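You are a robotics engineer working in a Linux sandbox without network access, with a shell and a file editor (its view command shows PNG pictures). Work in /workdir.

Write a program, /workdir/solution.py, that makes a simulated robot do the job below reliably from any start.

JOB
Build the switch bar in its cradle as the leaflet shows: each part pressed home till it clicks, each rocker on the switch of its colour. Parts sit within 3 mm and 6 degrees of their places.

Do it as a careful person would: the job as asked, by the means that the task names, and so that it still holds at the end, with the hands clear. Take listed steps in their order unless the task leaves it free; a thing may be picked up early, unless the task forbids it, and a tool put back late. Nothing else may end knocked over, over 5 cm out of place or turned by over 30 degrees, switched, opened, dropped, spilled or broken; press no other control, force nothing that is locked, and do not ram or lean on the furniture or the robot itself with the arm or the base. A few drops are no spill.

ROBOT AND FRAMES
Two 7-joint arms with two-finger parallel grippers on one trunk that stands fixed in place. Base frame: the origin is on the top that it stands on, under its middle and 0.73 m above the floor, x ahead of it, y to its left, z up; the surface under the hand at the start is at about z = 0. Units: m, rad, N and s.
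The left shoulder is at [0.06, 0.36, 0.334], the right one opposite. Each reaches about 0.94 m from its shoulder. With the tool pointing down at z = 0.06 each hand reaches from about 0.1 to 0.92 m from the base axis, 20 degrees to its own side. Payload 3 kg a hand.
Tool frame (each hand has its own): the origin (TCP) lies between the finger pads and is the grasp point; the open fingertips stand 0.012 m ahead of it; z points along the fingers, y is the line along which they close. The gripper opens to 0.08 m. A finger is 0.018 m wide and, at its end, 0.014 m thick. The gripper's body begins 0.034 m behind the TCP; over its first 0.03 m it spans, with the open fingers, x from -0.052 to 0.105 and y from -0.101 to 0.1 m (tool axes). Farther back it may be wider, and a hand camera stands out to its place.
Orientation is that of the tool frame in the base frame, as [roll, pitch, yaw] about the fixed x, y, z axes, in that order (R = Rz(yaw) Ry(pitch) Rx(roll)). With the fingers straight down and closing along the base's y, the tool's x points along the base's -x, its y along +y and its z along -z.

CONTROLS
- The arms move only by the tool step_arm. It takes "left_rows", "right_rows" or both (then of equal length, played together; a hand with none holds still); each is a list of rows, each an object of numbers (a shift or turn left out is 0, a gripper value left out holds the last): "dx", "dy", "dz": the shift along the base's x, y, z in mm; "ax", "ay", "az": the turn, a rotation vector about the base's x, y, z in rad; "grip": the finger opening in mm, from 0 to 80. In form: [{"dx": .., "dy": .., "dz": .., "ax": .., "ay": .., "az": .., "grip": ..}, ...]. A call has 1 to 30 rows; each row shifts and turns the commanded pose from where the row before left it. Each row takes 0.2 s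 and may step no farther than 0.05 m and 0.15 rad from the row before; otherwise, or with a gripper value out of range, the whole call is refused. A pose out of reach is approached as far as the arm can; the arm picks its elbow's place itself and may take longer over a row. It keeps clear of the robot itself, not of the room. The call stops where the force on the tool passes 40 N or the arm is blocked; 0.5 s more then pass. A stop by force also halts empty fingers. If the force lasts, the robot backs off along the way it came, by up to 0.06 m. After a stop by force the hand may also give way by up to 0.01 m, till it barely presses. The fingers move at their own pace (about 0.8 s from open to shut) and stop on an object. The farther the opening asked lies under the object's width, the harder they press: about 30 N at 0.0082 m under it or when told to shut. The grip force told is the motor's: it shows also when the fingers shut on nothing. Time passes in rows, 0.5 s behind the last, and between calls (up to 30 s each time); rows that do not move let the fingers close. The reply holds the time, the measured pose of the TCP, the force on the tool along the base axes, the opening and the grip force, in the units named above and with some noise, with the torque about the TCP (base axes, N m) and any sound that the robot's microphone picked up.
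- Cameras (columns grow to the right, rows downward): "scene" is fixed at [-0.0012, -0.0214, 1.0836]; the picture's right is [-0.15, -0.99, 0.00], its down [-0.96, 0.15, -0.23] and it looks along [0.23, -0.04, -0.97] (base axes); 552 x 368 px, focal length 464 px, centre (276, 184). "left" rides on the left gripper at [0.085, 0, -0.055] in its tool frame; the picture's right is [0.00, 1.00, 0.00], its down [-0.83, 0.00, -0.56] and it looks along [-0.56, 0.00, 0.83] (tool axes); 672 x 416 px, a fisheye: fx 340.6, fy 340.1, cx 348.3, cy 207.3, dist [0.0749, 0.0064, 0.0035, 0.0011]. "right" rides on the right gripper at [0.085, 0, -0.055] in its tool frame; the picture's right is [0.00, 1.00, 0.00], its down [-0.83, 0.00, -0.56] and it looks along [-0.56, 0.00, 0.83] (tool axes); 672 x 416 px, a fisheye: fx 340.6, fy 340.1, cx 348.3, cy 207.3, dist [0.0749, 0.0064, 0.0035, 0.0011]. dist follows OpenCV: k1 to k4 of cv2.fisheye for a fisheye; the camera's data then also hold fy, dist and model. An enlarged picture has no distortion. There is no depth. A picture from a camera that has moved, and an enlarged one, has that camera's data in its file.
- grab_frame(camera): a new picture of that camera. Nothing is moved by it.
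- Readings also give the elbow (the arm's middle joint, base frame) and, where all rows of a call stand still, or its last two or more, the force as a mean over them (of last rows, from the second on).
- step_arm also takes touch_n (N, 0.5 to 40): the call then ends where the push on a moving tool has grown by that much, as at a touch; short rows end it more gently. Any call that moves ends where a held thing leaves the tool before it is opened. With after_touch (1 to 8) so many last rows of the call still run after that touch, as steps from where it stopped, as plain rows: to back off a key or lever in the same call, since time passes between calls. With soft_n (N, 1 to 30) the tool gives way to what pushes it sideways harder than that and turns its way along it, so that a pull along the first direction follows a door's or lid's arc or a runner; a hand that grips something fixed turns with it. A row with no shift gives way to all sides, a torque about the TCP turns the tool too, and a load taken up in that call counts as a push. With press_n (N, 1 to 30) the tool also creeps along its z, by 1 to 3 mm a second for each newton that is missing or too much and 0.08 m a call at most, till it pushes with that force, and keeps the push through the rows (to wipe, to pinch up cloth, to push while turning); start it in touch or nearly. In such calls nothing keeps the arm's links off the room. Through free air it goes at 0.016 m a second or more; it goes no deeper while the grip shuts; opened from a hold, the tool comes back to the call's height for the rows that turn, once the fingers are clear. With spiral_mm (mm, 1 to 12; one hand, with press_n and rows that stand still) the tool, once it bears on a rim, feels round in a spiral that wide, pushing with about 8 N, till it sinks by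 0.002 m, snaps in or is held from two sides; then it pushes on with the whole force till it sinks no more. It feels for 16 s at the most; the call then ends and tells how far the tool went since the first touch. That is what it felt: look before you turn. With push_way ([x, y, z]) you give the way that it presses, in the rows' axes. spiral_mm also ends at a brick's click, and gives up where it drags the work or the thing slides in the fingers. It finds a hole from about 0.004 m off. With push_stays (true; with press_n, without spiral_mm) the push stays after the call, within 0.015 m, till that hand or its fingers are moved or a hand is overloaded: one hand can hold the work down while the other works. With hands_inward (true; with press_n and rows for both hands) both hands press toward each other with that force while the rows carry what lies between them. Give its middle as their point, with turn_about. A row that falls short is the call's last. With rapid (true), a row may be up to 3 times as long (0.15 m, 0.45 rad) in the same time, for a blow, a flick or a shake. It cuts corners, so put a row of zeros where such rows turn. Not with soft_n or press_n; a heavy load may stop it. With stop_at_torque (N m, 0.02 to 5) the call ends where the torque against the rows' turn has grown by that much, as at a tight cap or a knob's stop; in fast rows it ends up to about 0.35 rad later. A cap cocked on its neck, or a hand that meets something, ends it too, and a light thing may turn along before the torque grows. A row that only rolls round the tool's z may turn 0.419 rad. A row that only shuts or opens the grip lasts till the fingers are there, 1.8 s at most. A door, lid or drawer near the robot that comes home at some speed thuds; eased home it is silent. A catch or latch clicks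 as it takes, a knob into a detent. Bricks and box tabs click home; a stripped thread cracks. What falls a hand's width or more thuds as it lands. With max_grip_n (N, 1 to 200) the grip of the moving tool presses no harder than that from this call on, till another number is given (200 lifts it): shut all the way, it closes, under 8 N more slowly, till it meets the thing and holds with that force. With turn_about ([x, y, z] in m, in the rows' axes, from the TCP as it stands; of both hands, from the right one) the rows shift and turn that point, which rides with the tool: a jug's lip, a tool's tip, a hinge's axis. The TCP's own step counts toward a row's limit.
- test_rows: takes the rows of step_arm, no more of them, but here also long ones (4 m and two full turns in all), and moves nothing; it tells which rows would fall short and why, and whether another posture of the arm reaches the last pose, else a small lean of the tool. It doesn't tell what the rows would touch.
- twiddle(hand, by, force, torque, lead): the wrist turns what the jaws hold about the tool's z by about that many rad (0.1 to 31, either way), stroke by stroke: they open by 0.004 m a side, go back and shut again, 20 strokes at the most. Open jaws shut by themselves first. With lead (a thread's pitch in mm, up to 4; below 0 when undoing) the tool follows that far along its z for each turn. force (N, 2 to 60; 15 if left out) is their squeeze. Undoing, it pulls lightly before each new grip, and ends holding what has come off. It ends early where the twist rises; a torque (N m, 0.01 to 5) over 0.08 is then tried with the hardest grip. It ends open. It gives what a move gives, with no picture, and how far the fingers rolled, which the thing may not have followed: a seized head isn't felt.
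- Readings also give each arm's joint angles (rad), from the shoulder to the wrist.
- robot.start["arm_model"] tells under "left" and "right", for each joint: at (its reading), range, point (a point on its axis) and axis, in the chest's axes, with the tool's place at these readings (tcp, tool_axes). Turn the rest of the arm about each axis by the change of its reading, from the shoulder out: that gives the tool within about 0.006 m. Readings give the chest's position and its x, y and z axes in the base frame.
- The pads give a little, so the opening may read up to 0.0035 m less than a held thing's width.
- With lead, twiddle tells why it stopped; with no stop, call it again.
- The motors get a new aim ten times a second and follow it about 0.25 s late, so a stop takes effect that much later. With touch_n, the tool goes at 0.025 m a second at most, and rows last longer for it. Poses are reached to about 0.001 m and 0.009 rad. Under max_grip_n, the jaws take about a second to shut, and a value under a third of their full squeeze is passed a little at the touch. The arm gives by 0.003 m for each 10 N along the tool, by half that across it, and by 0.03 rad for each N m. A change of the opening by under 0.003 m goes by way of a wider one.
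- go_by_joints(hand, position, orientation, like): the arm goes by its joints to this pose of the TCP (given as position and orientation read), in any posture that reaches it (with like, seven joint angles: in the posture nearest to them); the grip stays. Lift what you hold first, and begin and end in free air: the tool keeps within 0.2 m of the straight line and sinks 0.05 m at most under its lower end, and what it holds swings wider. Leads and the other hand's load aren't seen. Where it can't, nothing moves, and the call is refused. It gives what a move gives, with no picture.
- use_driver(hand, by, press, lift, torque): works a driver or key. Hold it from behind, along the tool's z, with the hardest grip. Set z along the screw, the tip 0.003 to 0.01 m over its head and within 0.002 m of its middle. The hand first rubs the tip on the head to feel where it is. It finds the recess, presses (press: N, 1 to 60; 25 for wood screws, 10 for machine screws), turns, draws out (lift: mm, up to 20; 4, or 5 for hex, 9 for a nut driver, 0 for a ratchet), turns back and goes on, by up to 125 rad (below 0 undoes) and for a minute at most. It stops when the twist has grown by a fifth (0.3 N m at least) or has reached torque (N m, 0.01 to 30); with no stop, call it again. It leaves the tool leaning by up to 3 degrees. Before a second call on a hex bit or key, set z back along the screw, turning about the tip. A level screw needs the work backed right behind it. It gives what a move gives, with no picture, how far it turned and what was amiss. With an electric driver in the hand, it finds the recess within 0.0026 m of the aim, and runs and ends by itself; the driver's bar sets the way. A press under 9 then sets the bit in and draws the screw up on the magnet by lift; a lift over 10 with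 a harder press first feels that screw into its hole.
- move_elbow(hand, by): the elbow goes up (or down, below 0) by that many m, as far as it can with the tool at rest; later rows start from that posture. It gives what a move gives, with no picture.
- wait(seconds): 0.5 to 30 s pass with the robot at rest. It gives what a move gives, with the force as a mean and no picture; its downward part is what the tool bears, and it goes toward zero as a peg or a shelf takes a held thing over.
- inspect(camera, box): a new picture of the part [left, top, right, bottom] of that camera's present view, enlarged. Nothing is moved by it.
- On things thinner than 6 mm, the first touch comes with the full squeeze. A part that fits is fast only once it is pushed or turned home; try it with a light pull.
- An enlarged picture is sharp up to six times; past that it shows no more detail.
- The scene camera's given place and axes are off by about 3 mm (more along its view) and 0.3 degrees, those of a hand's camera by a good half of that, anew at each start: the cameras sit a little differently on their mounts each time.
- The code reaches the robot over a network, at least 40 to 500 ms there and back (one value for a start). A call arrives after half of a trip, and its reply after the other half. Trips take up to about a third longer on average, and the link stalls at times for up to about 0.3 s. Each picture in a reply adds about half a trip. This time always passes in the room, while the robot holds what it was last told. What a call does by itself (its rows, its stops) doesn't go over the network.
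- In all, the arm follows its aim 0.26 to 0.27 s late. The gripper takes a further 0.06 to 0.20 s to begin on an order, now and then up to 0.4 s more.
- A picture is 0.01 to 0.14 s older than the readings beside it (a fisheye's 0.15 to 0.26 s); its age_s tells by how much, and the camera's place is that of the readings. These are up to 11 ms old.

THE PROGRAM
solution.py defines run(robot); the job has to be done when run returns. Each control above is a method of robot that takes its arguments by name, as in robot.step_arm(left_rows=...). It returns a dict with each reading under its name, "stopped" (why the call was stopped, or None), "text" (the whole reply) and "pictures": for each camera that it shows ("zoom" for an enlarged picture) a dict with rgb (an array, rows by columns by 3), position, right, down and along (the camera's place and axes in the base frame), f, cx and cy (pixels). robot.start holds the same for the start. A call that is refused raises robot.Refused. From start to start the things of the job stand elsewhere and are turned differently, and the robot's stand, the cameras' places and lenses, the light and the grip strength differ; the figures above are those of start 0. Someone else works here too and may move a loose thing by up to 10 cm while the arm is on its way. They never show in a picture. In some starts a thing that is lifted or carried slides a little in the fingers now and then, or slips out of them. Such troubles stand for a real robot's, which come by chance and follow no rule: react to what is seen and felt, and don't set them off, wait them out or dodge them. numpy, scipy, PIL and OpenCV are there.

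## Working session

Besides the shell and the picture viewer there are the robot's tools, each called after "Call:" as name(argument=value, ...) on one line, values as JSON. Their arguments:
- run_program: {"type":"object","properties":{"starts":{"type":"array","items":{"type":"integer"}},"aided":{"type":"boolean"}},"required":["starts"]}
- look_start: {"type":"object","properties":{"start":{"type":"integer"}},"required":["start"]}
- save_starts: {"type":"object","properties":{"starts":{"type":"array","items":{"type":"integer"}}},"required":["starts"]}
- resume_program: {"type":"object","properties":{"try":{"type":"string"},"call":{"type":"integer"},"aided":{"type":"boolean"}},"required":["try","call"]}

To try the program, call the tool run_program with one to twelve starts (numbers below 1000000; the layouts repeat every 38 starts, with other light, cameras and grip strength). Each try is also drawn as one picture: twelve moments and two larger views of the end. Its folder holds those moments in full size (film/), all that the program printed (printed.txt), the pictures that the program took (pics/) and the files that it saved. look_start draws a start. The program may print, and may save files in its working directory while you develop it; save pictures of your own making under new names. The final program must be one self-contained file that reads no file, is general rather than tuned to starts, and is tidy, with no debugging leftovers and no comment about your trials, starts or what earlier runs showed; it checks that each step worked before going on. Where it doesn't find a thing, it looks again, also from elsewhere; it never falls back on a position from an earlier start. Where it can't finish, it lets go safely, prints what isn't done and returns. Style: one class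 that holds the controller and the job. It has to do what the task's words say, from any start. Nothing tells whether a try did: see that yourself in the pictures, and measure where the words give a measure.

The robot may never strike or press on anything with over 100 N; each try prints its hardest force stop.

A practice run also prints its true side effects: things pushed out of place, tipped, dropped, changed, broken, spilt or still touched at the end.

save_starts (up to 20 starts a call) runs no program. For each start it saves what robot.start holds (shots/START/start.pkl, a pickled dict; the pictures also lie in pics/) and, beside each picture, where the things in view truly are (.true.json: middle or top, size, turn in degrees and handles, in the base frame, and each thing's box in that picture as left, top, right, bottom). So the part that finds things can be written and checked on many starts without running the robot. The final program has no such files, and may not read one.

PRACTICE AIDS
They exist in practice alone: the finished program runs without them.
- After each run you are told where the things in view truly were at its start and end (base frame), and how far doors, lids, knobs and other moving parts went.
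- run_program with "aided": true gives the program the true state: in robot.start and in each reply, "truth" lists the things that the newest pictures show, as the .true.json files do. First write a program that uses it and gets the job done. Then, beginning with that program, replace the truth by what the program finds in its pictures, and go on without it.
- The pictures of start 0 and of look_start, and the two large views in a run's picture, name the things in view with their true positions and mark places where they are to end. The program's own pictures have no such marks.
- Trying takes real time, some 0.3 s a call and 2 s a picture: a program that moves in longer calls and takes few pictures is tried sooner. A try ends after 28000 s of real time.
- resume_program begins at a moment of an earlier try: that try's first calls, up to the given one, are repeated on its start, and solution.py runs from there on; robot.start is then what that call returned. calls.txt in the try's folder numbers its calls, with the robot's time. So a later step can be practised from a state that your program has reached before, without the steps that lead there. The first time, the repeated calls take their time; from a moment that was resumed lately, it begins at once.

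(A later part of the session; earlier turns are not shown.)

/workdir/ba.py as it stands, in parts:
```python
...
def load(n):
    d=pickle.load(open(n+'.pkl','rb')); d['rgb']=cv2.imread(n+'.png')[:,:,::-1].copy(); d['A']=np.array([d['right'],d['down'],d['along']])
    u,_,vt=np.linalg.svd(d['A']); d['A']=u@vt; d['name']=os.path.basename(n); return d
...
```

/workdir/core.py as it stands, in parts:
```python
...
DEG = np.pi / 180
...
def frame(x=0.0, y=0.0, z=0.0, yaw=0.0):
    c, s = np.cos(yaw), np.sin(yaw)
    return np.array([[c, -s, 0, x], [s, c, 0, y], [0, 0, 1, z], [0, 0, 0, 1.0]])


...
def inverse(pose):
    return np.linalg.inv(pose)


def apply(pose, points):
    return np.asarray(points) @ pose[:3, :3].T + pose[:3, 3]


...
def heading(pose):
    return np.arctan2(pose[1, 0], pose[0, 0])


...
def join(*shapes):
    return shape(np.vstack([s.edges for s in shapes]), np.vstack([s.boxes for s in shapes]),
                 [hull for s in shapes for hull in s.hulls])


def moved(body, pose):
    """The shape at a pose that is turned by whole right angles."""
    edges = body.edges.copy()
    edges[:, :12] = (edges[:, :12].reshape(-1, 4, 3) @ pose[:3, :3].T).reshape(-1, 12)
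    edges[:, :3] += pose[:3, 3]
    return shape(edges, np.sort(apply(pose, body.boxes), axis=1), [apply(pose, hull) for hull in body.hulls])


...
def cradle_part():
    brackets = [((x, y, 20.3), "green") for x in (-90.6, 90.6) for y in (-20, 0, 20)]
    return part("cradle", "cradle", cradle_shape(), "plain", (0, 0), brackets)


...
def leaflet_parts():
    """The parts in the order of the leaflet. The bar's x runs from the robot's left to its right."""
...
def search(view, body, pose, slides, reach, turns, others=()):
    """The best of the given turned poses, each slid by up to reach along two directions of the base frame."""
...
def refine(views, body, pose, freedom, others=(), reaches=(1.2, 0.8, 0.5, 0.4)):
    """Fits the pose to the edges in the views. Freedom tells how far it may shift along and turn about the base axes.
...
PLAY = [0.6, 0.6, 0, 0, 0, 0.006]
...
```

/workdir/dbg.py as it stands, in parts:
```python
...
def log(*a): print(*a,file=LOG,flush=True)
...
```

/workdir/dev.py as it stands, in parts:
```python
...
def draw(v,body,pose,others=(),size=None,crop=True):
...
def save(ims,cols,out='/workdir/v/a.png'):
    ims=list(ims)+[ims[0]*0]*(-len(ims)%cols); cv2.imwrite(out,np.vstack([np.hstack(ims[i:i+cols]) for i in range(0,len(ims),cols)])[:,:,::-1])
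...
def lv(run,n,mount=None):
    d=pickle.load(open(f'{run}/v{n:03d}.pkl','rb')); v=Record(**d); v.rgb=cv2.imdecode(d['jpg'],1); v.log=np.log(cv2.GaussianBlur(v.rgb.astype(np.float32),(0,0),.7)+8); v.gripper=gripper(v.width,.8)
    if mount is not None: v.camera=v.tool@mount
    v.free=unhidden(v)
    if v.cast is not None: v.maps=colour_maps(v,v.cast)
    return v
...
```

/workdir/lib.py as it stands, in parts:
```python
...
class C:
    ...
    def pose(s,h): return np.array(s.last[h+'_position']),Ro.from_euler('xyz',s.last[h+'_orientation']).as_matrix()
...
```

View /workdir/v/a.png

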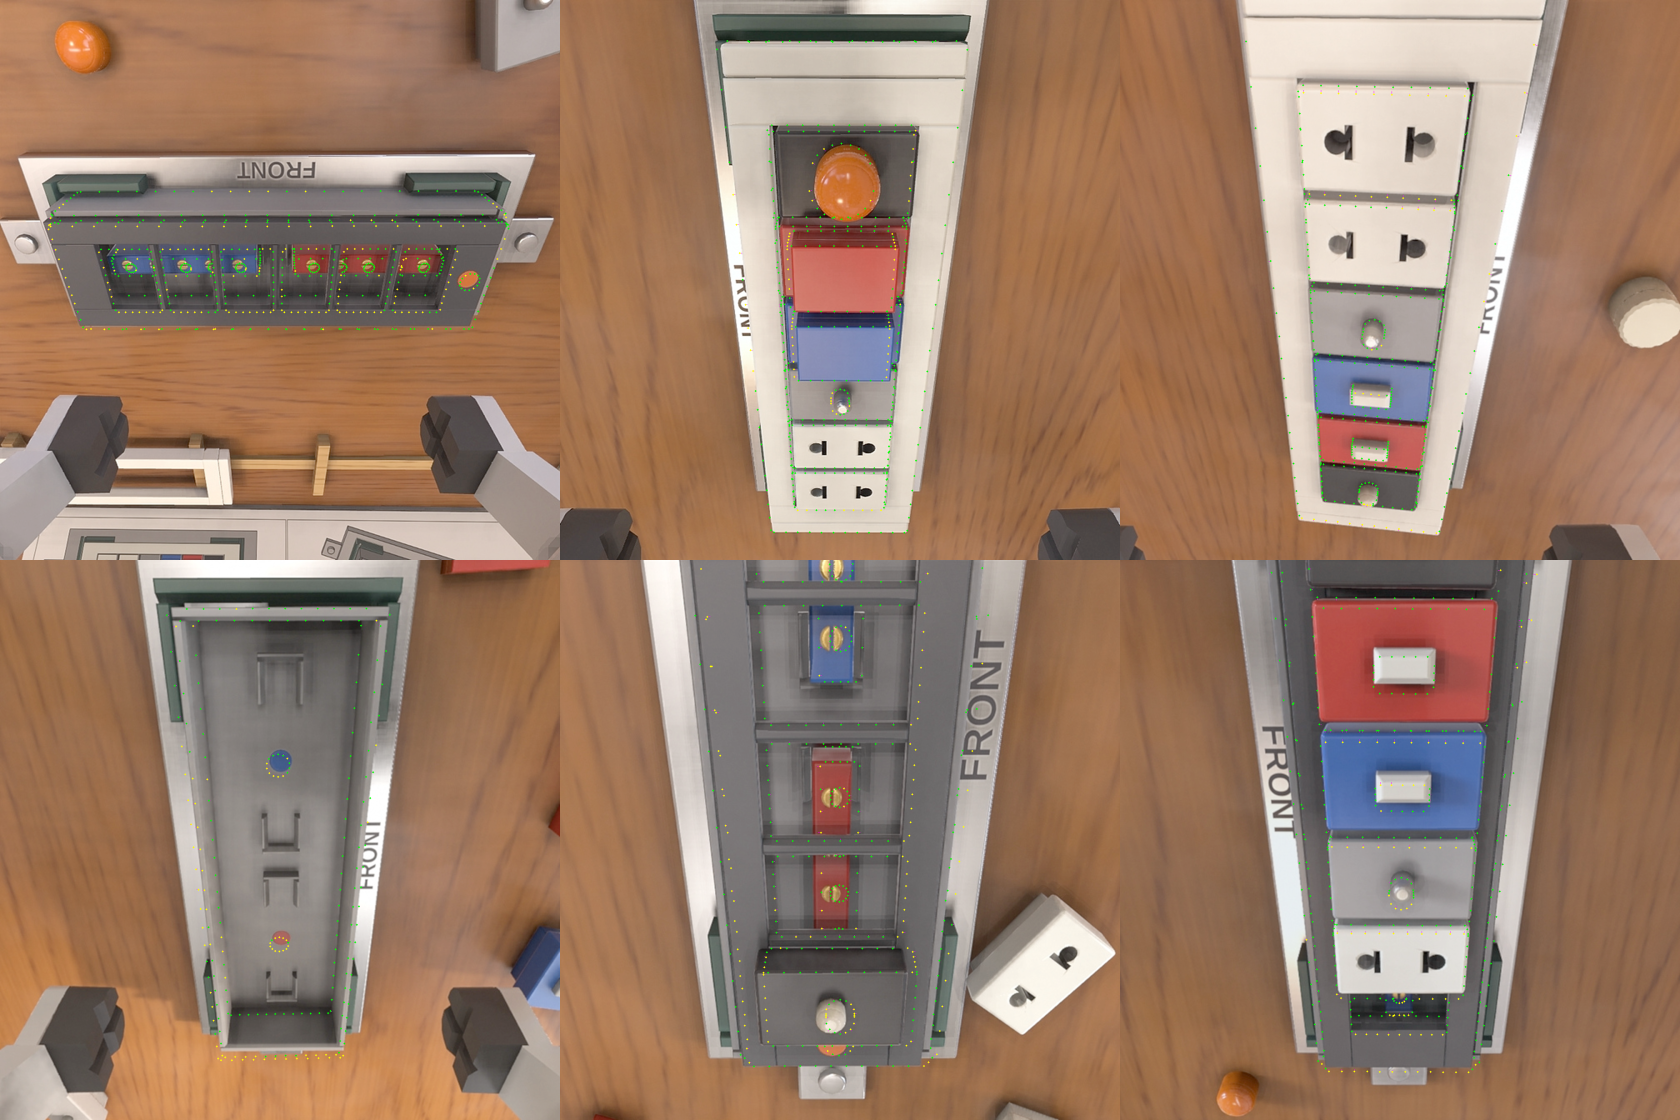

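```bash
cd /workdir; cat > t32.py <<'EOF'
from dev import *
import time
P=leaflet_parts(); by={p.name:p for p in P}; c=cradle_part()
for r in sys.argv[1:]:
    prev=None
    for f in sorted(glob.glob(r+'/v*.pkl')):
        d=pickle.load(open(f,'rb'))
        if d['by'] not in('seen_in_seat',) and not (d['by']=='look_at' and False): 
            pass
        n=int(f[-7:-4])
        if f' bar v{n} ' not in open(r+'/log.txt').read(): continue
        v=lv(r,n); t=by[v.now]
        built=[by[q[0]] for q in v.parts if q[3] or q[0]==v.now]; body=join(*[moved(o.body,o.seat) for o in built]); oth=[(c.body,v.cradle)]
        start=prev if prev is not None else v.cradle
        t0=time.process_time(); bar,ag=refine([v],body,start,PLAY,oth); t1=time.process_time()
        fits=[(bar,ag)]+[refine([v],body,v.cradle@frame(x,y),PLAY,oth) for x in(-.8,.8) for y in(-.8,.8)]; t2=time.process_time()
        b2,a2=max(fits,key=lambda m:m[1]); prev=b2
        dd=np.abs(apply(bar,[[-60,0,0],[60,0,0]])-apply(b2,[[-60,0,0],[60,0,0]])).max()
        k=lambda b:refine([v],t.body,b@t.seat,PLAY,[(o.body,b@o.seat) for o in built if o is not t]+oth)[1]
        T=inverse(v.cradle)@b2
        if dd>.35 or a2<.7: print(r[5:],n,v.now,'%.2f->%.2f'%(ag,a2),'d %.1f'%dd,'part %.2f->%.2f'%(k(bar),k(b2)),T[:2,3],'%.2f'%(heading(T)/DEG),'cpu %.1f %.1f'%(t1-t0,t2-t1),flush=True)
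EOF
ls -d runs/054_start* runs/056_start* | OMP_NUM_THREADS=1 timeout 560 xargs -P 2 -n 7 python t32.py
```

```text
054_start101 18 back box 0.53->0.60 d 0.9 part 0.60->0.60 [-0.94 -0.92] -0.09 cpu 0.0 0.1
054_start101 23 red strip 0.63->0.63 d 0.0 part 0.81->0.81 [-0.65 -0.39] -0.15 cpu 0.0 0.1
054_start101 28 blue strip 0.60->0.61 d 0.1 part 0.83->0.83 [-0.88 -0.58] -0.09 cpu 0.0 0.1
054_start101 32 grid 0.66->0.66 d 0.0 part 0.66->0.66 [ 0.03 -0.41] -0.18 cpu 0.0 0.2
054_start101 40 red switch 0.68->0.68 d 0.0 part 0.79->0.79 [0.66 0.17] -0.28 cpu 0.0 0.2
054_start101 44 blue switch 0.62->0.63 d 0.7 part 0.78->0.78 [-0.02 -0.14] -0.34 cpu 0.1 0.2
054_start101 48 dimmer 0.64->0.68 d 1.1 part 0.66->0.66 [1.12 0.18] -0.22 cpu 0.1 0.2
054_start101 53 first outlet 0.56->0.78 d 1.1 part 0.86->0.88 [-0.21  0.64] -0.60 cpu 0.1 0.2
054_start108 63 face plate 0.75->0.77 d 0.6 part 0.72->0.73 [ 0.21 -0.36] -0.31 cpu 0.1 0.3
054_start101 83 knob 0.65->0.66 d 0.1 part 0.87->0.87 [0.93 0.88] 0.10 cpu 0.1 0.3
054_start102 68 red rocker 0.74->0.75 d 0.5 part 0.93->0.93 [ 0.54 -0.54] -0.49 cpu 0.1 0.3
054_start98 55 second outlet 0.56->0.59 d 0.4 part 0.70->0.72 [ 0.28 -0.58] 0.07 cpu 0.1 0.2
054_start98 60 face plate 0.59->0.61 d 1.5 part 0.53->0.54 [-0.88  0.76] -0.09 cpu 0.1 0.3
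054_start98 64 lens 0.62->0.72 d 0.6 part 0.92->0.93 [-0.09  1.33] -0.03 cpu 0.1 0.3
054_start98 68 red rocker 0.66->0.67 d 1.2 part 0.85->0.83 [1.11 0.91] 0.08 cpu 0.1 0.3
054_start98 72 blue rocker 0.64->0.64 d 1.8 part 0.74->0.71 [-0.51  0.32] 0.12 cpu 0.1 0.3
054_start98 76 knob 0.63->0.63 d 0.0 part 0.81->0.81 [0.13 0.58] 0.31 cpu 0.1 0.3
054_start104 30 grid 0.47->0.81 d 1.8 part 0.42->0.79 [ 0.9  -0.98] -0.19 cpu 0.0 0.2
054_start99 19 back box 0.48->0.56 d 1.5 part 0.48->0.56 [ 0.74 -0.9 ] 0.12 cpu 0.0 0.1
054_start99 24 red strip 0.53->0.56 d 0.7 part 0.80->0.81 [1.31 0.12] 0.06 cpu 0.0 0.1
054_start99 41 red switch 0.50->0.52 d 0.4 part 0.69->0.69 [0.71 0.5 ] -0.29 cpu 0.0 0.2
054_start99 52 blue switch 0.56->0.56 d 0.0 part 0.66->0.66 [0.99 0.39] -0.57 cpu 0.1 0.2
054_start99 57 dimmer 0.56->0.56 d 0.0 part 0.60->0.60 [1.48 0.66] -0.66 cpu 0.1 0.2
054_start104 61 face plate 0.77->0.79 d 0.6 part 0.75->0.75 [0.36 1.28] -0.04 cpu 0.1 0.3
054_start104 74 blue rocker 0.63->0.74 d 1.1 part 0.84->0.93 [-0.02  1.35] -0.09 cpu 0.1 0.3
054_start99 93 blue rocker 0.76->0.77 d 0.5 part 0.89->0.89 [ 0.31 -0.28] -0.04 cpu 0.1 0.3
056_start110 18 back box 0.87->0.87 d 0.4 part 0.87->0.88 [-0.36 -0.22] 0.01 cpu 0.0 0.1
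056_start110 34 pilot 0.77->0.79 d 0.6 part 0.93->0.92 [ 0.96 -0.21] -0.33 cpu 0.0 0.1
056_start110 38 red switch 0.74->0.77 d 0.7 part 0.90->0.90 [0.63 0.64] -0.52 cpu 0.0 0.2
056_start110 58 face plate 0.72->0.74 d 0.4 part 0.71->0.72 [0.41 0.09] -0.29 cpu 0.1 0.3
054_start105 66 face plate 0.75->0.75 d 0.6 part 0.77->0.77 [-0.4  -0.43] -0.08 cpu 0.1 0.3
056_start110 74 knob 0.70->0.70 d 0.3 part 0.85->0.86 [-0.25 -0.48] -0.25 cpu 0.1 0.3
056_start111 35 pilot 0.54->0.85 d 2.1 part 0.48->0.89 [0.02 0.69] -0.02 cpu 0.0 0.2
056_start111 73 blue rocker 0.71->0.71 d 0.4 part 0.87->0.87 [-0.19 -0.51] 0.12 cpu 0.1 0.3
056_start111 77 knob 0.70->0.74 d 0.5 part 0.85->0.88 [-0.68 -0.59] 0.07 cpu 0.1 0.4
```

```bash
cd /workdir; grep "^cal" runs/054_start*/log.txt | cut -c6-; cat > t33.py <<'EOF'
from dev import *
P=leaflet_parts(); by={p.name:p for p in P}; c=cradle_part(); ims=[]
for a in sys.argv[1:]:
    s,n=a.split(':'); v=lv('runs/'+s,int(n)); t=by[v.now]
    built=[by[q[0]] for q in v.parts if q[3] or q[0]==v.now]; body=join(*[moved(o.body,o.seat) for o in built]); oth=[(c.body,v.cradle)]
    for F in (PLAY,[1,1,1,.01,.01,.006]):
        b,ag=max([refine([v],body,v.cradle@frame(x,y),F,oth) for x in(-2.4,-.8,.8,2.4) for y in(-.8,.8)],key=lambda m:m[1]); T=inverse(v.cradle)@b
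        print(a,v.hand,v.now,'%.2f'%ag,T[:3,3],Rotation.from_matrix(T[:3,:3]).as_rotvec()/DEG)
        if F is PLAY: ims.append(draw(v,body,b,size=600,crop=False))
    b,ag=refine([v],c.body,v.cradle,[1,1,0,0,0,.006],[(body,b)]); print('    cradle %.2f'%ag,(inverse(v.cradle)@b)[:3,3])
save(ims,3)
EOF
python t33.py 054_start99:19 054_start99:41 054_start99:57 054_start98:60 054_start98:72 054_start101:18
```

```text
054_start100/log.txt:cal left True [ 0.8  0.2  0.8  0.1 -0.   0.1] cradle [295.  90.] -90.14
054_start100/log.txt:cal right True [ 3.2 -0.9 -1.4  0.1  0.3  0.3] cradle [295.2  90. ] -90.17
054_start101/log.txt:cal left True [ 0.1 -0.8  1.2  0.3  0.2  0.2] cradle [295.1 -10. ] -90.05
054_start101/log.txt:cal right True [ 0.1  0.2  1.8  0.3 -0.1 -0.4] cradle [294.6  -9.9] -89.62
054_start102/log.txt:cal left True [-1.7  1.4  2.2  0.2  0.1  0.2] cradle [295.1  39.9] -90.01
054_start102/log.txt:cal right True [ 1.   0.1 -2.4  0.3 -0.1 -0.2] cradle [295.  40.] -89.93
054_start103/log.txt:cal left True [-0.6 -1.5  0.8  0.   0.2  0.3] cradle [245.2  40. ] -90.15
054_start103/log.txt:cal right True [-2.2 -0.2  1.4  0.  -0.  -0. ] cradle [245.  40.] -89.98
054_start104/log.txt:cal left True [-1.9 -0.4  0.1  0.1 -0.1 -0.1] cradle [295.1 -59.9] -89.95
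054_start104/log.txt:cal right True [-0.3 -0.8 -1.   0.1 -0.1  0.2] cradle [294.9 -60. ] -90.1
054_start105/log.txt:cal left True [ 0.5 -0.3 -0.2 -0.1 -0.1 -0.1] cradle [ 294.9 -109.7] -89.92
054_start105/log.txt:cal right True [ 2.9  1.1 -1.8 -0.1  0.1 -0.1] cradle [ 294.9 -109.8] -90.06
054_start106/log.txt:cal left True [-0.   0.8 -2.   0.1 -0.1 -0.1] cradle [ 295.2 -109.7] -90.0
054_start106/log.txt:cal right True [ 1.   0.3 -0.3  0.  -0.  -0.1] cradle [ 294.9 -110. ] -89.95
054_start107/log.txt:cal left True [-1.5 -0.6  0.9  0.2  0.2  0.2] cradle [ 295.1 -110. ] -90.15
054_start107/log.txt:cal right True [-2.2 -1.7  1.5  0.   0.3 -0.1] cradle [ 294.8 -110. ] -90.02
054_start108/log.txt:cal left True [ 0.2 -0.  -1.2 -0.2 -0.3  0.3] cradle [294.9  -9.6] -90.22
054_start108/log.txt:cal right True [-0.5  1.3  1.3  0.   0.2 -0.1] cradle [294.9 -10. ] -90.03
054_start109/log.txt:cal left True [-0.4 -0.2  3.3 -0.1 -0.   0.4] cradle [295.  -60.2] -90.19
054_start109/log.txt:cal right True [-2.   1.6  0.1  0.   0.   0.3] cradle [294.8 -60. ] -90.14
054_start98/log.txt:cal left True [ 0.4 -0.3 -0.   0.2  0.  -0.2] cradle [294.9 -10.1] -90.06
054_start98/log.txt:cal right True [ 0.4  1.   1.7  0.3 -0.2 -0.6] cradle [294.7  -9.7] -89.43
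054_start99/log.txt:cal left True [-0.7 -0.8 -0.5  0.   0.  -0.1] cradle [295.   -9.8] -89.92
054_start99/log.txt:cal right True [ 2.1 -2.  -1.8 -1.   0.   0.2] cradle [294.9  -8.9] -90.49
054_start99:19 right back box 0.59 [ 3.14 -0.9   0.  ] [0.  0.  0.1]
054_start99:19 right back box 0.62 [3.24 0.29 0.67] [-0.93 -0.21  0.22]
    cradle 0.43 [ 0.06 -0.36  0.  ]
054_start99:41 right red switch 0.53 [2.46 0.47 0.  ] [ 0.    0.   -0.11]
054_start99:41 right red switch 0.78 [-0.08 -0.77 -2.99] [-1.81  0.01  0.24]
    cradle 0.50 [0.66 0.1  0.  ]
054_start99:57 right dimmer 0.57 [2.79 0.83 0.  ] [ 0.    0.   -0.32]
054_start99:57 right dimmer 0.76 [ 0.86 -0.51 -2.57] [-1.47  0.23  0.  ]
    cradle 0.48 [0.19 0.19 0.  ]
054_start98:60 right face plate 0.61 [-0.88  0.76  0.  ] [ 0.    0.   -0.09]
054_start98:60 right face plate 0.76 [1.71 0.8  2.08] [ 0.15  0.2  -0.04]
    cradle 0.88 [-0.15  0.24  0.  ]
054_start98:72 right blue rocker 0.64 [-0.51  0.32  0.  ] [0.   0.   0.12]
054_start98:72 right blue rocker 0.75 [1.05 0.41 1.25] [0.02 0.65 0.25]
    cradle 0.65 [-0.27  0.45  0.  ]
054_start101:18 right back box 0.60 [-0.94 -0.92  0.  ] [ 0.    0.   -0.09]
054_start101:18 right back box 0.66 [ 1.21 -0.49  0.59] [ 0.52 -0.6   0.06]
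    cradle 0.52 [-0.55 -0.26  0.  ]
```

View /workdir/v/a.png

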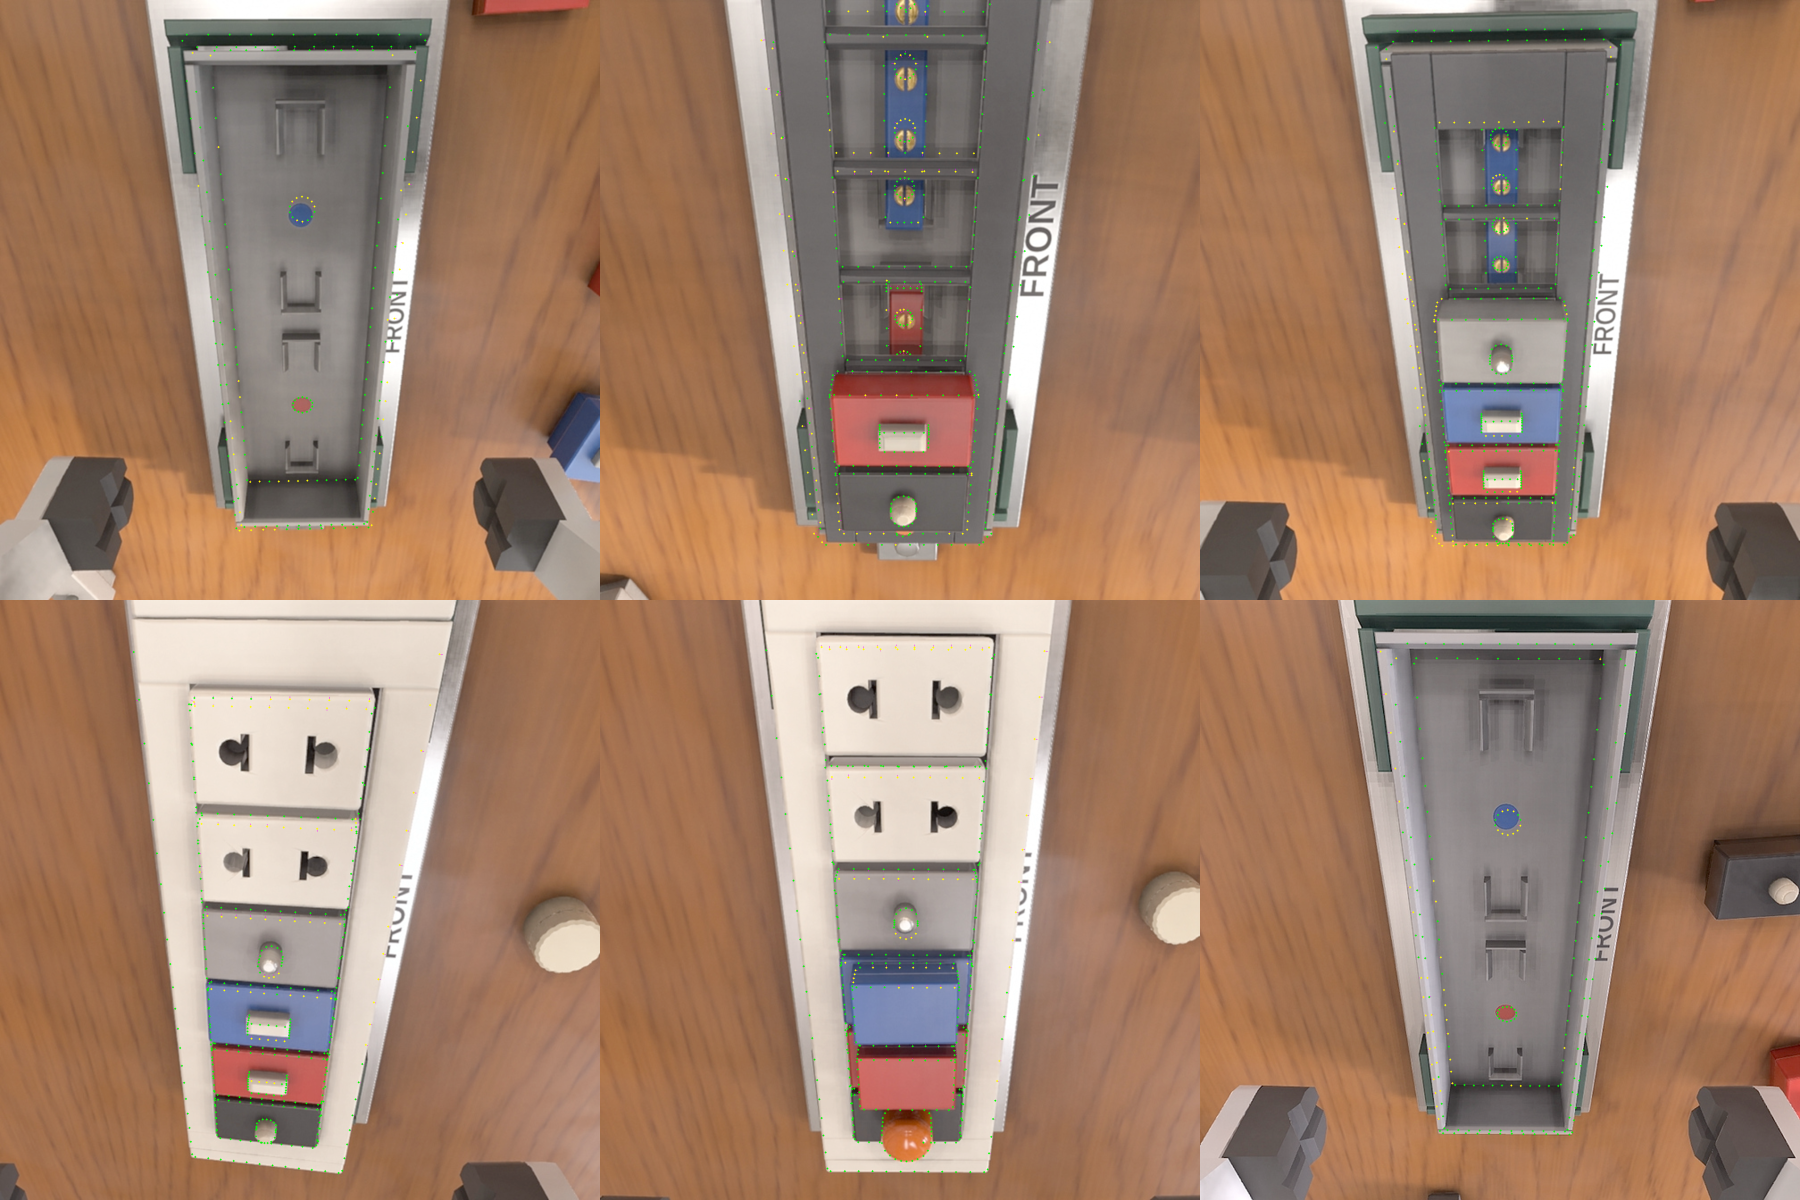

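```bash
cd /workdir; cat src/d_fit.py; python - <<'EOF'
import glob,re,numpy as np
for f in sorted(glob.glob('/workdir/runs/0[3-5]*/log.txt')):
    L=[l for l in open(f) if l.startswith('cal ')]
    if len(L)<2: continue
    v=[[float(x) for x in re.findall(r'-?\d+\.\d*',l)] for l in L]
    a,b=np.array(v[0]),np.array(v[-1])
    if np.abs(a[6:8]-b[6:8]).max()>.55 or abs(a[8]-b[8])>.25 or len(L)>2 or np.abs(np.r_[a[3:6],b[3:6]]).max()>.5: print(f[14:-8],len(L),a,b)
print(len(glob.glob('/workdir/runs/0[3-5]*/log.txt')))
EOF
```

```text
# ---------------------------------------------------------------- fitting shapes to the edges in a picture

def project(view, points):
    seen = (points - view.camera[:3, 3]) @ view.camera[:3, :3]
    return seen[..., :2] / np.maximum(seen[..., 2:], 1.0) * view.focal + view.centre


def on_level(view, pixels, height):
    pixels = np.asarray(pixels, float)
    rays = np.concatenate([(pixels - view.centre) / view.focal, np.ones(pixels.shape[:-1] + (1,))], -1)
    rays, eye = rays @ view.camera[:3, :3].T, view.camera[:3, 3]
    return eye + rays * (height - eye[2]) / np.minimum(rays[..., 2:], -1e-3)


def hidden(points, eye, boxes):
    """Which points have a box between them and the eye."""
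    with np.errstate(divide="ignore", invalid="ignore"):
        way = (eye - points)[:, None]
        a, b = (boxes[:, 0] + 0.4 - points[:, None]) / way, (boxes[:, 1] - 0.4 - points[:, None]) / way
    enter, leave = np.minimum(a, b).max(-1), np.maximum(a, b).min(-1)
    return ((leave > np.maximum(enter, 0)) & (enter < 1)).any(-1)


def edge_points(view, body, pose, others=()):
    """The shape's edge points that the view shows, in the shape's frame, with their normals in the picture."""
    core, along, normal, other = (body.edges[:, i:i + 3] for i in (0, 3, 6, 9))
    rounding, eye = body.edges[:, 12], apply(inverse(pose), view.camera[:3, 3])
    sight = unit(eye - core)
    first, second = (normal * sight).sum(1), (other * sight).sum(1)
    outer = (first > 0) != (second > 0)
    inner = (np.minimum(first, second) > 0.15) & (rounding < 2)
    side = unit(np.cross(along, sight))
    side *= np.sign((side * (normal + other)).sum(1, keepdims=True))
    points = core + rounding[:, None] * np.where(outer[:, None], side, unit(normal + other))
    keep = (outer | inner) & (np.abs((along * sight).sum(1)) < 0.96) & ~hidden(points, eye, body.boxes)
    for thing, place in [(view.gripper, view.tool), *others]:
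        into = inverse(place)
        keep &= ~hidden(apply(into @ pose, points), apply(into, view.camera[:3, 3]), thing.boxes)
    pixels = project(view, apply(pose, points))
    keep &= ((pixels > 4) & (pixels < np.array(view.rgb.shape[1::-1]) - 5)).all(1)
    tangent = unit(project(view, apply(pose, points + 0.1 * along)) - pixels)
    depth = apply(inverse(view.camera) @ pose, points)[:, 2]
    return Record(points=points[keep], pixels=pixels[keep], across=tangent[keep, ::-1] * (1, -1),
                  scale=view.focal / depth[keep], weight=np.where(outer | (rounding == 0), 1, 0.5)[keep])


def edge_strength(view, found, reach, step):
    """How strong an edge lies at each offset (in steps, out to reach) across each edge point, from 0 to 1."""
    offsets = np.arange(-round(reach / step), round(reach / step) + 1) * step
    across = found.across * found.scale[:, None]
    profile = 0
    for aside in (-0.6, -0.3, 0, 0.3, 0.6):
        at = (found.pixels + aside * across[:, ::-1] * (1, -1))[:, None] + offsets[:, None] * across[:, None]
        profile += cv2.remap(view.log, at.astype(np.float32), None, cv2.INTER_LINEAR, borderMode=cv2.BORDER_REPLICATE)
    blur = max(1.0, 1.1 / (step * np.median(found.scale)))
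    slope = ndimage.gaussian_filter1d(profile / 5, blur, axis=1, order=1, mode="nearest") * blur * 2.5
    grey = slope.mean(-1, keepdims=True)
    strength = np.sqrt(0.3 * grey[..., 0] ** 2 + 1.5 * ((slope - grey) ** 2).sum(-1))
    return offsets, strength / (strength + 0.07)


def search(view, body, pose, slides, reach, turns, others=()):
    """The best of the given turned poses, each slid by up to reach along two directions of the base frame."""
    step, best = max(0.3, reach / 14), (-1.0, pose)
    shifts = np.array(list(itertools.product(np.arange(-14, 15) * step, repeat=2)))
    shifts = shifts[np.linalg.norm(shifts, axis=1) <= reach] @ np.array(slides)
    for turned in turns:
        found = edge_points(view, body, turned, others)
        if len(found.points) < 12:
            continue
        offsets, strength = edge_strength(view, found, reach + step, step / 2)
        strength = ndimage.maximum_filter1d(strength, 3, axis=1)
        world = apply(turned, found.points)
        motion = np.stack([((project(view, world + d) - found.pixels) * found.across).sum(1) for d in (X, Y, Z)], 1)
        index = np.rint(shifts @ motion.T / found.scale / (step / 2)).astype(int) + len(offsets) // 2
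        score = strength[np.arange(len(world)), np.clip(index, 0, len(offsets) - 1)] @ found.weight
        score /= found.weight.sum()
        if score.max() > best[0]:
            best = score.max(), frame(*shifts[score.argmax()]) @ turned
    return best


def nearest_edges(view, body, pose, reach, others=()):
    """Pairs each edge point with the picture's most likely edge near it."""
    found = edge_points(view, body, pose, others)
    if not len(found.points):
        return None
    step = reach / 12
    offsets, strength = edge_strength(view, found, 2 * reach, step)
    left, middle, right = strength[:, :-2], strength[:, 1:-1], strength[:, 2:]
    merit = middle * (middle >= left) * (middle >= right) * np.exp(-0.5 * (offsets[1:-1] / reach) ** 2)
    pick = np.arange(len(merit)), merit.argmax(1)
    bend = np.minimum(left[pick] - 2 * middle[pick] + right[pick], -1e-6)
    found.offset = offsets[1:-1][pick[1]] + step * np.clip((left[pick] - right[pick]) / (2 * bend), -0.5, 0.5)
    found.target = found.pixels + found.across * (found.offset * found.scale)[:, None]
    found.merit = merit[pick]
    return found


def misfit(view, pose, pairs):
    """How far each edge point lies from its edge in the picture."""
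    return ((project(view, apply(pose, pairs.points)) - pairs.target) * pairs.across).sum(1) / pairs.scale


def refine(views, body, pose, freedom, others=(), reaches=(1.2, 0.8, 0.5, 0.4)):
    """Fits the pose to the edges in the views. Freedom tells how far it may shift along and turn about the base axes.

    Gives the pose and how well the edges agree with it, from 0 to 1.
    """
    spread, state = np.array(freedom, float), np.zeros(6)
    free, middle = np.flatnonzero(spread), apply(pose, body.edges[:, :3].mean(0))

    def place(values):
        return frame(*values[:3]) @ turn(values[3:], middle) @ pose

    def errors(values):
        return np.concatenate([misfit(view, place(values), pairs) for view, pairs in paired])

    for reach in reaches:
        paired = [(view, nearest_edges(view, body, place(state), reach, others)) for view in views]
        paired = [(view, pairs) for view, pairs in paired if pairs]
        if not paired:
            return pose, 0.0
        weight = np.concatenate([pairs.weight for _, pairs in paired])
        merit = np.concatenate([pairs.merit for _, pairs in paired])
        error = errors(state)
        slope = np.stack([errors(state + np.eye(6)[i] * spread[i] / 100) - error for i in free], 1) * 100
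        change = np.zeros(len(free))
        for _ in range(6):
            trust = weight * merit ** 2 / (1 + ((error + slope @ change) / (0.35 * reach)) ** 2) / 0.3 ** 2
            change = -np.linalg.solve(slope.T * trust @ slope + np.eye(len(free)),
                                      slope.T * trust @ error + state[free] / spread[free])
        state[free] += change * spread[free]
    agreement = (weight * ramp(merit, 0.1, 0.4) * np.exp(-0.5 * (errors(state) / 0.35) ** 2)).sum() / weight.sum()
    return place(state), agreement


def from_camera(view, camera):
    return Record(**{**vars(view), "camera": camera})


def camera_correction(views, body, pose):
    """The shift and turn of the camera on its hand that make the views of a thing on the table agree.

    Also gives the thing's pose and the misfit that is left.
    """
    paired = []
    for view in views:
        _, seen = search(view, body, pose, (X, Y), 7, [pose @ frame(yaw=a * DEG) for a in (-1, 0, 1)])
        for _ in range(3):
            seen, _ = refine([view], body, seen, [3, 3, 3, 0.01, 0.01, 0.01])
        paired.append((view, nearest_edges(view, body, seen, 0.4)))
    paired = [(view, pairs) for view, pairs in paired if pairs]

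    def unpack(values):
        return frame(*values[:3]) @ turn(values[3:6] / 400), pose @ frame(*values[6:8], 0, values[8] / 100)

    def errors(values):
        correction, place = unpack(values)
        return np.concatenate([misfit(from_camera(view, view.camera @ correction), place, pairs) * pairs.merit
                               * pairs.weight for view, pairs in paired] + [values * np.repeat([0.1, 0.5, 0], 3)])

    fit = least_squares(errors, least_squares(errors, np.zeros(9)).x, loss="cauchy", f_scale=0.1)
    return *unpack(fit.x), np.median(np.abs(fit.fun))


HELD = [2, 0.3, 2, 0.02, 0.1, 0.01]


def in_hand(view):
    """The view in the tool's frame."""
    return Record(**{**vars(view), "camera": inverse(view.tool) @ view.camera, "tool": np.eye(4)})


def crosswise(body, grip):
    """The shape with only those edges that run from one finger toward the other."""
    return shape(body.edges[np.abs(body.edges[:, 3:6] @ grip[1, :3]) > 0.6], body.boxes, body.hulls)


def held_pose(view, body, grip):
    """A held thing's pose in the tool's frame: near the known one, unless the picture clearly shows another."""
    view = in_hand(view)
    near, kept = refine([view], body, grip, HELD)
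    _, slid = search(view, body, grip, (X, Z), 7, [turn(Y * a * DEG) @ grip for a in range(-12, 13, 3)])
    slid, agreement = refine([view], body, slid, HELD)
    return slid if agreement > kept + 0.08 else near
031_start18 2 [   1.3    -1.3     1.8     0.      0.      0.3   295.1  -210.    -90.15] [ 3.000e-01  1.600e+00 -1.000e-01  1.000e-01 -1.000e-01 -1.000e-01
  2.951e+02 -2.100e+02 -8.988e+01]
031_start33 2 [ 1.500e+00  3.000e-01  2.700e+00  9.000e-01  3.000e-01 -2.000e-01
  2.950e+02 -5.930e+01 -8.945e+01] [-1.000e+00  8.000e-01 -9.000e-01  2.000e-01 -0.000e+00 -1.000e-01
  2.949e+02 -5.980e+01 -8.999e+01]
032_start33 2 [  1.6    0.3    2.8    0.9    0.3   -0.3  295.   -59.4  -89.39] [-1.000e+00  7.000e-01 -1.000e+00  2.000e-01 -0.000e+00 -1.000e-01
  2.950e+02 -5.990e+01 -8.995e+01]
032_start36 2 [-1.800e+00  1.200e+00  2.000e+00 -0.000e+00 -1.000e-01  3.000e-01
  2.451e+02  9.000e+01 -9.025e+01] [-2.200e+00  1.600e+00  2.000e+00  2.000e-01  0.000e+00 -3.000e-01
  2.448e+02  9.010e+01 -8.977e+01]
032_start9 2 [ 2.700e+00 -1.900e+00 -3.200e+00  1.000e-01  0.000e+00  3.000e-01
  2.952e+02 -1.099e+02 -9.022e+01] [-1.300e+00 -1.300e+00  4.000e-01  0.000e+00  2.000e-01 -2.000e-01
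  2.953e+02 -1.100e+02 -8.988e+01]
034_start36 2 [-1.800e+00  1.400e+00  2.100e+00 -0.000e+00 -1.000e-01  1.000e-01
  2.450e+02  9.000e+01 -8.999e+01] [ -2.2    2.6    2.1    0.7   -0.    -0.3  244.9   90.2  -89.68]
043_start14 2 [ 8.000e-01  1.000e+00  4.000e-01 -2.000e-01 -2.000e-01  1.000e-01
  2.950e+02 -1.102e+02 -8.996e+01] [-4.000e-01  1.500e+00  3.000e-01  4.000e-01 -1.000e-01 -3.000e-01
  2.950e+02 -1.101e+02 -8.969e+01]
043_start23 2 [-1.400e+00  5.000e-01  2.600e+00  3.000e-01 -2.000e-01 -2.000e-01
  2.949e+02 -9.800e+00 -8.977e+01] [-1.300e+00  3.000e-01  1.000e-01  2.000e-01 -1.000e-01  1.000e-01
  2.950e+02 -1.000e+01 -9.004e+01]
043_start28 2 [-1.300e+00  5.000e-01  2.500e+00  3.000e-01  2.000e-01 -2.000e-01
  2.950e+02 -5.970e+01 -8.979e+01] [-1.300e+00  2.000e-01  2.400e+00  2.000e-01 -0.000e+00  1.000e-01
  2.947e+02 -6.000e+01 -9.016e+01]
043_start29 2 [-1.400e+00 -2.300e+00  4.000e-01 -2.000e-01  2.000e-01 -2.000e-01
  2.951e+02 -1.099e+02 -8.986e+01] [ 5.000e-01 -1.300e+00 -3.000e-01 -2.000e-01 -2.000e-01  2.000e-01
  2.949e+02 -1.098e+02 -9.013e+01]
047_start79 2 [-2.000e-01  1.000e-01 -0.000e+00  1.000e-01 -2.000e-01 -1.000e-01
  2.951e+02 -1.100e+02 -9.003e+01] [-1.100e+00  2.000e-01  1.100e+00 -2.000e-01 -0.000e+00  5.000e-01
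  2.947e+02 -1.097e+02 -9.061e+01]
052_start92 2 [ 2.000e-01  4.000e-01  3.000e-01 -1.000e-01 -1.000e-01 -1.000e-01
  2.450e+02 -5.990e+01 -8.993e+01] [-1.700e+00 -7.000e-01  2.000e+00  2.000e-01 -0.000e+00  4.000e-01
  2.451e+02 -5.990e+01 -9.020e+01]
054_start101 2 [ 1.000e-01 -8.000e-01  1.200e+00  3.000e-01  2.000e-01  2.000e-01
  2.951e+02 -1.000e+01 -9.005e+01] [ 1.000e-01  2.000e-01  1.800e+00  3.000e-01 -1.000e-01 -4.000e-01
  2.946e+02 -9.900e+00 -8.962e+01]
054_start98 2 [ 4.000e-01 -3.000e-01 -0.000e+00  2.000e-01  0.000e+00 -2.000e-01
  2.949e+02 -1.010e+01 -9.006e+01] [ 4.000e-01  1.000e+00  1.700e+00  3.000e-01 -2.000e-01 -6.000e-01
  2.947e+02 -9.700e+00 -8.943e+01]
054_start99 2 [-7.000e-01 -8.000e-01 -5.000e-01  0.000e+00  0.000e+00 -1.000e-01
  2.950e+02 -9.800e+00 -8.992e+01] [ 2.100e+00 -2.000e+00 -1.800e+00 -1.000e+00  0.000e+00  2.000e-01
  2.949e+02 -8.900e+00 -9.049e+01]
77
```

```bash
cd /workdir; cat > t34.py <<'EOF'
from dev import *
c=cradle_part()
def calviews(r,hand):
    n=int([l for l in open(r+'/log.txt') if l.startswith(' hover v')][0].split()[1][1:]); V=[]
    for k in range(1,n):
        d=pickle.load(open(f'{r}/v{k:03d}.pkl','rb'))
        if d['cradle'] is not None and d['bar'] is None and d['hand']==hand: V.append(lv(r,k))
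    return V[:4]
def six(T): return np.r_[T[:3,3],Rotation.from_matrix(T[:3,:3]).as_rotvec()/DEG]
if __name__=='__main__':
  ims=[]
  for a in sys.argv[1:]:
    s,h=a.split(':'); V=calviews('runs/'+s,h); pose=V[0].cradle; print(a,pose[:2,3],heading(pose)/DEG)
    for view in V:
        _, seen = search(view, c.body, pose, (X, Y), 7, [pose @ frame(yaw=a * DEG) for a in (-1, 0, 1)])
        for _ in range(3): seen, ag = refine([view], c.body, seen, [3, 3, 3, 0.01, 0.01, 0.01])
        print('   %.2f'%ag,six(inverse(pose)@seen)); ims.append(draw(view,c.body,seen,size=450,crop=False))
  save(ims,4)
EOF
python t34.py 054_start99:right 054_start98:right 054_start101:right 032_start33:left
```

```text
054_start99:right [295.05  -9.75] -89.91658406953295
   0.75 [ 0.4   1.99 -2.78  0.4  -1.71 -0.04]
   0.72 [ 1.56  0.26  0.33 -0.12 -0.71 -0.29]
   0.68 [-2.82 -0.23 -2.34  1.32 -0.18  0.13]
   0.67 [ 0.13 -0.84 -1.01 -0.03  0.62 -1.31]
054_start98:right [294.94 -10.1 ] -90.06078705660752
   0.81 [-0.1  -0.48  1.66  0.13  1.46  0.03]
   0.73 [-1.66  0.63  0.32  0.99  0.26  0.07]
   0.76 [-2.   -0.93  0.07 -2.14  0.23 -0.02]
   0.78 [-0.9   0.18  2.38 -0.13 -0.28  0.15]
054_start101:right [295.11  -9.98] -90.05203854802023
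   0.80 [-0.76 -0.46  1.43  0.01  1.42  0.05]
   0.91 [ 1.   -0.97  3.67 -0.    0.05  0.04]
   0.68 [-1.11 -1.96 -0.02 -1.82  0.16 -0.1 ]
   0.79 [-0.04  0.2   2.09 -0.16 -1.01  0.71]
032_start33:left [293.31 -60.7 ] -90.11212474958658
   0.80 [-1.41 -1.15  1.01  1.11 -1.04  0.12]
   0.86 [ 1.52  0.94  4.15 -0.06  0.17  0.23]
   0.85 [ 1.85  4.16  3.36  0.49 -0.01  0.3 ]
   0.73 [-2.61  3.84  1.89  0.41  1.33  0.1 ]
```

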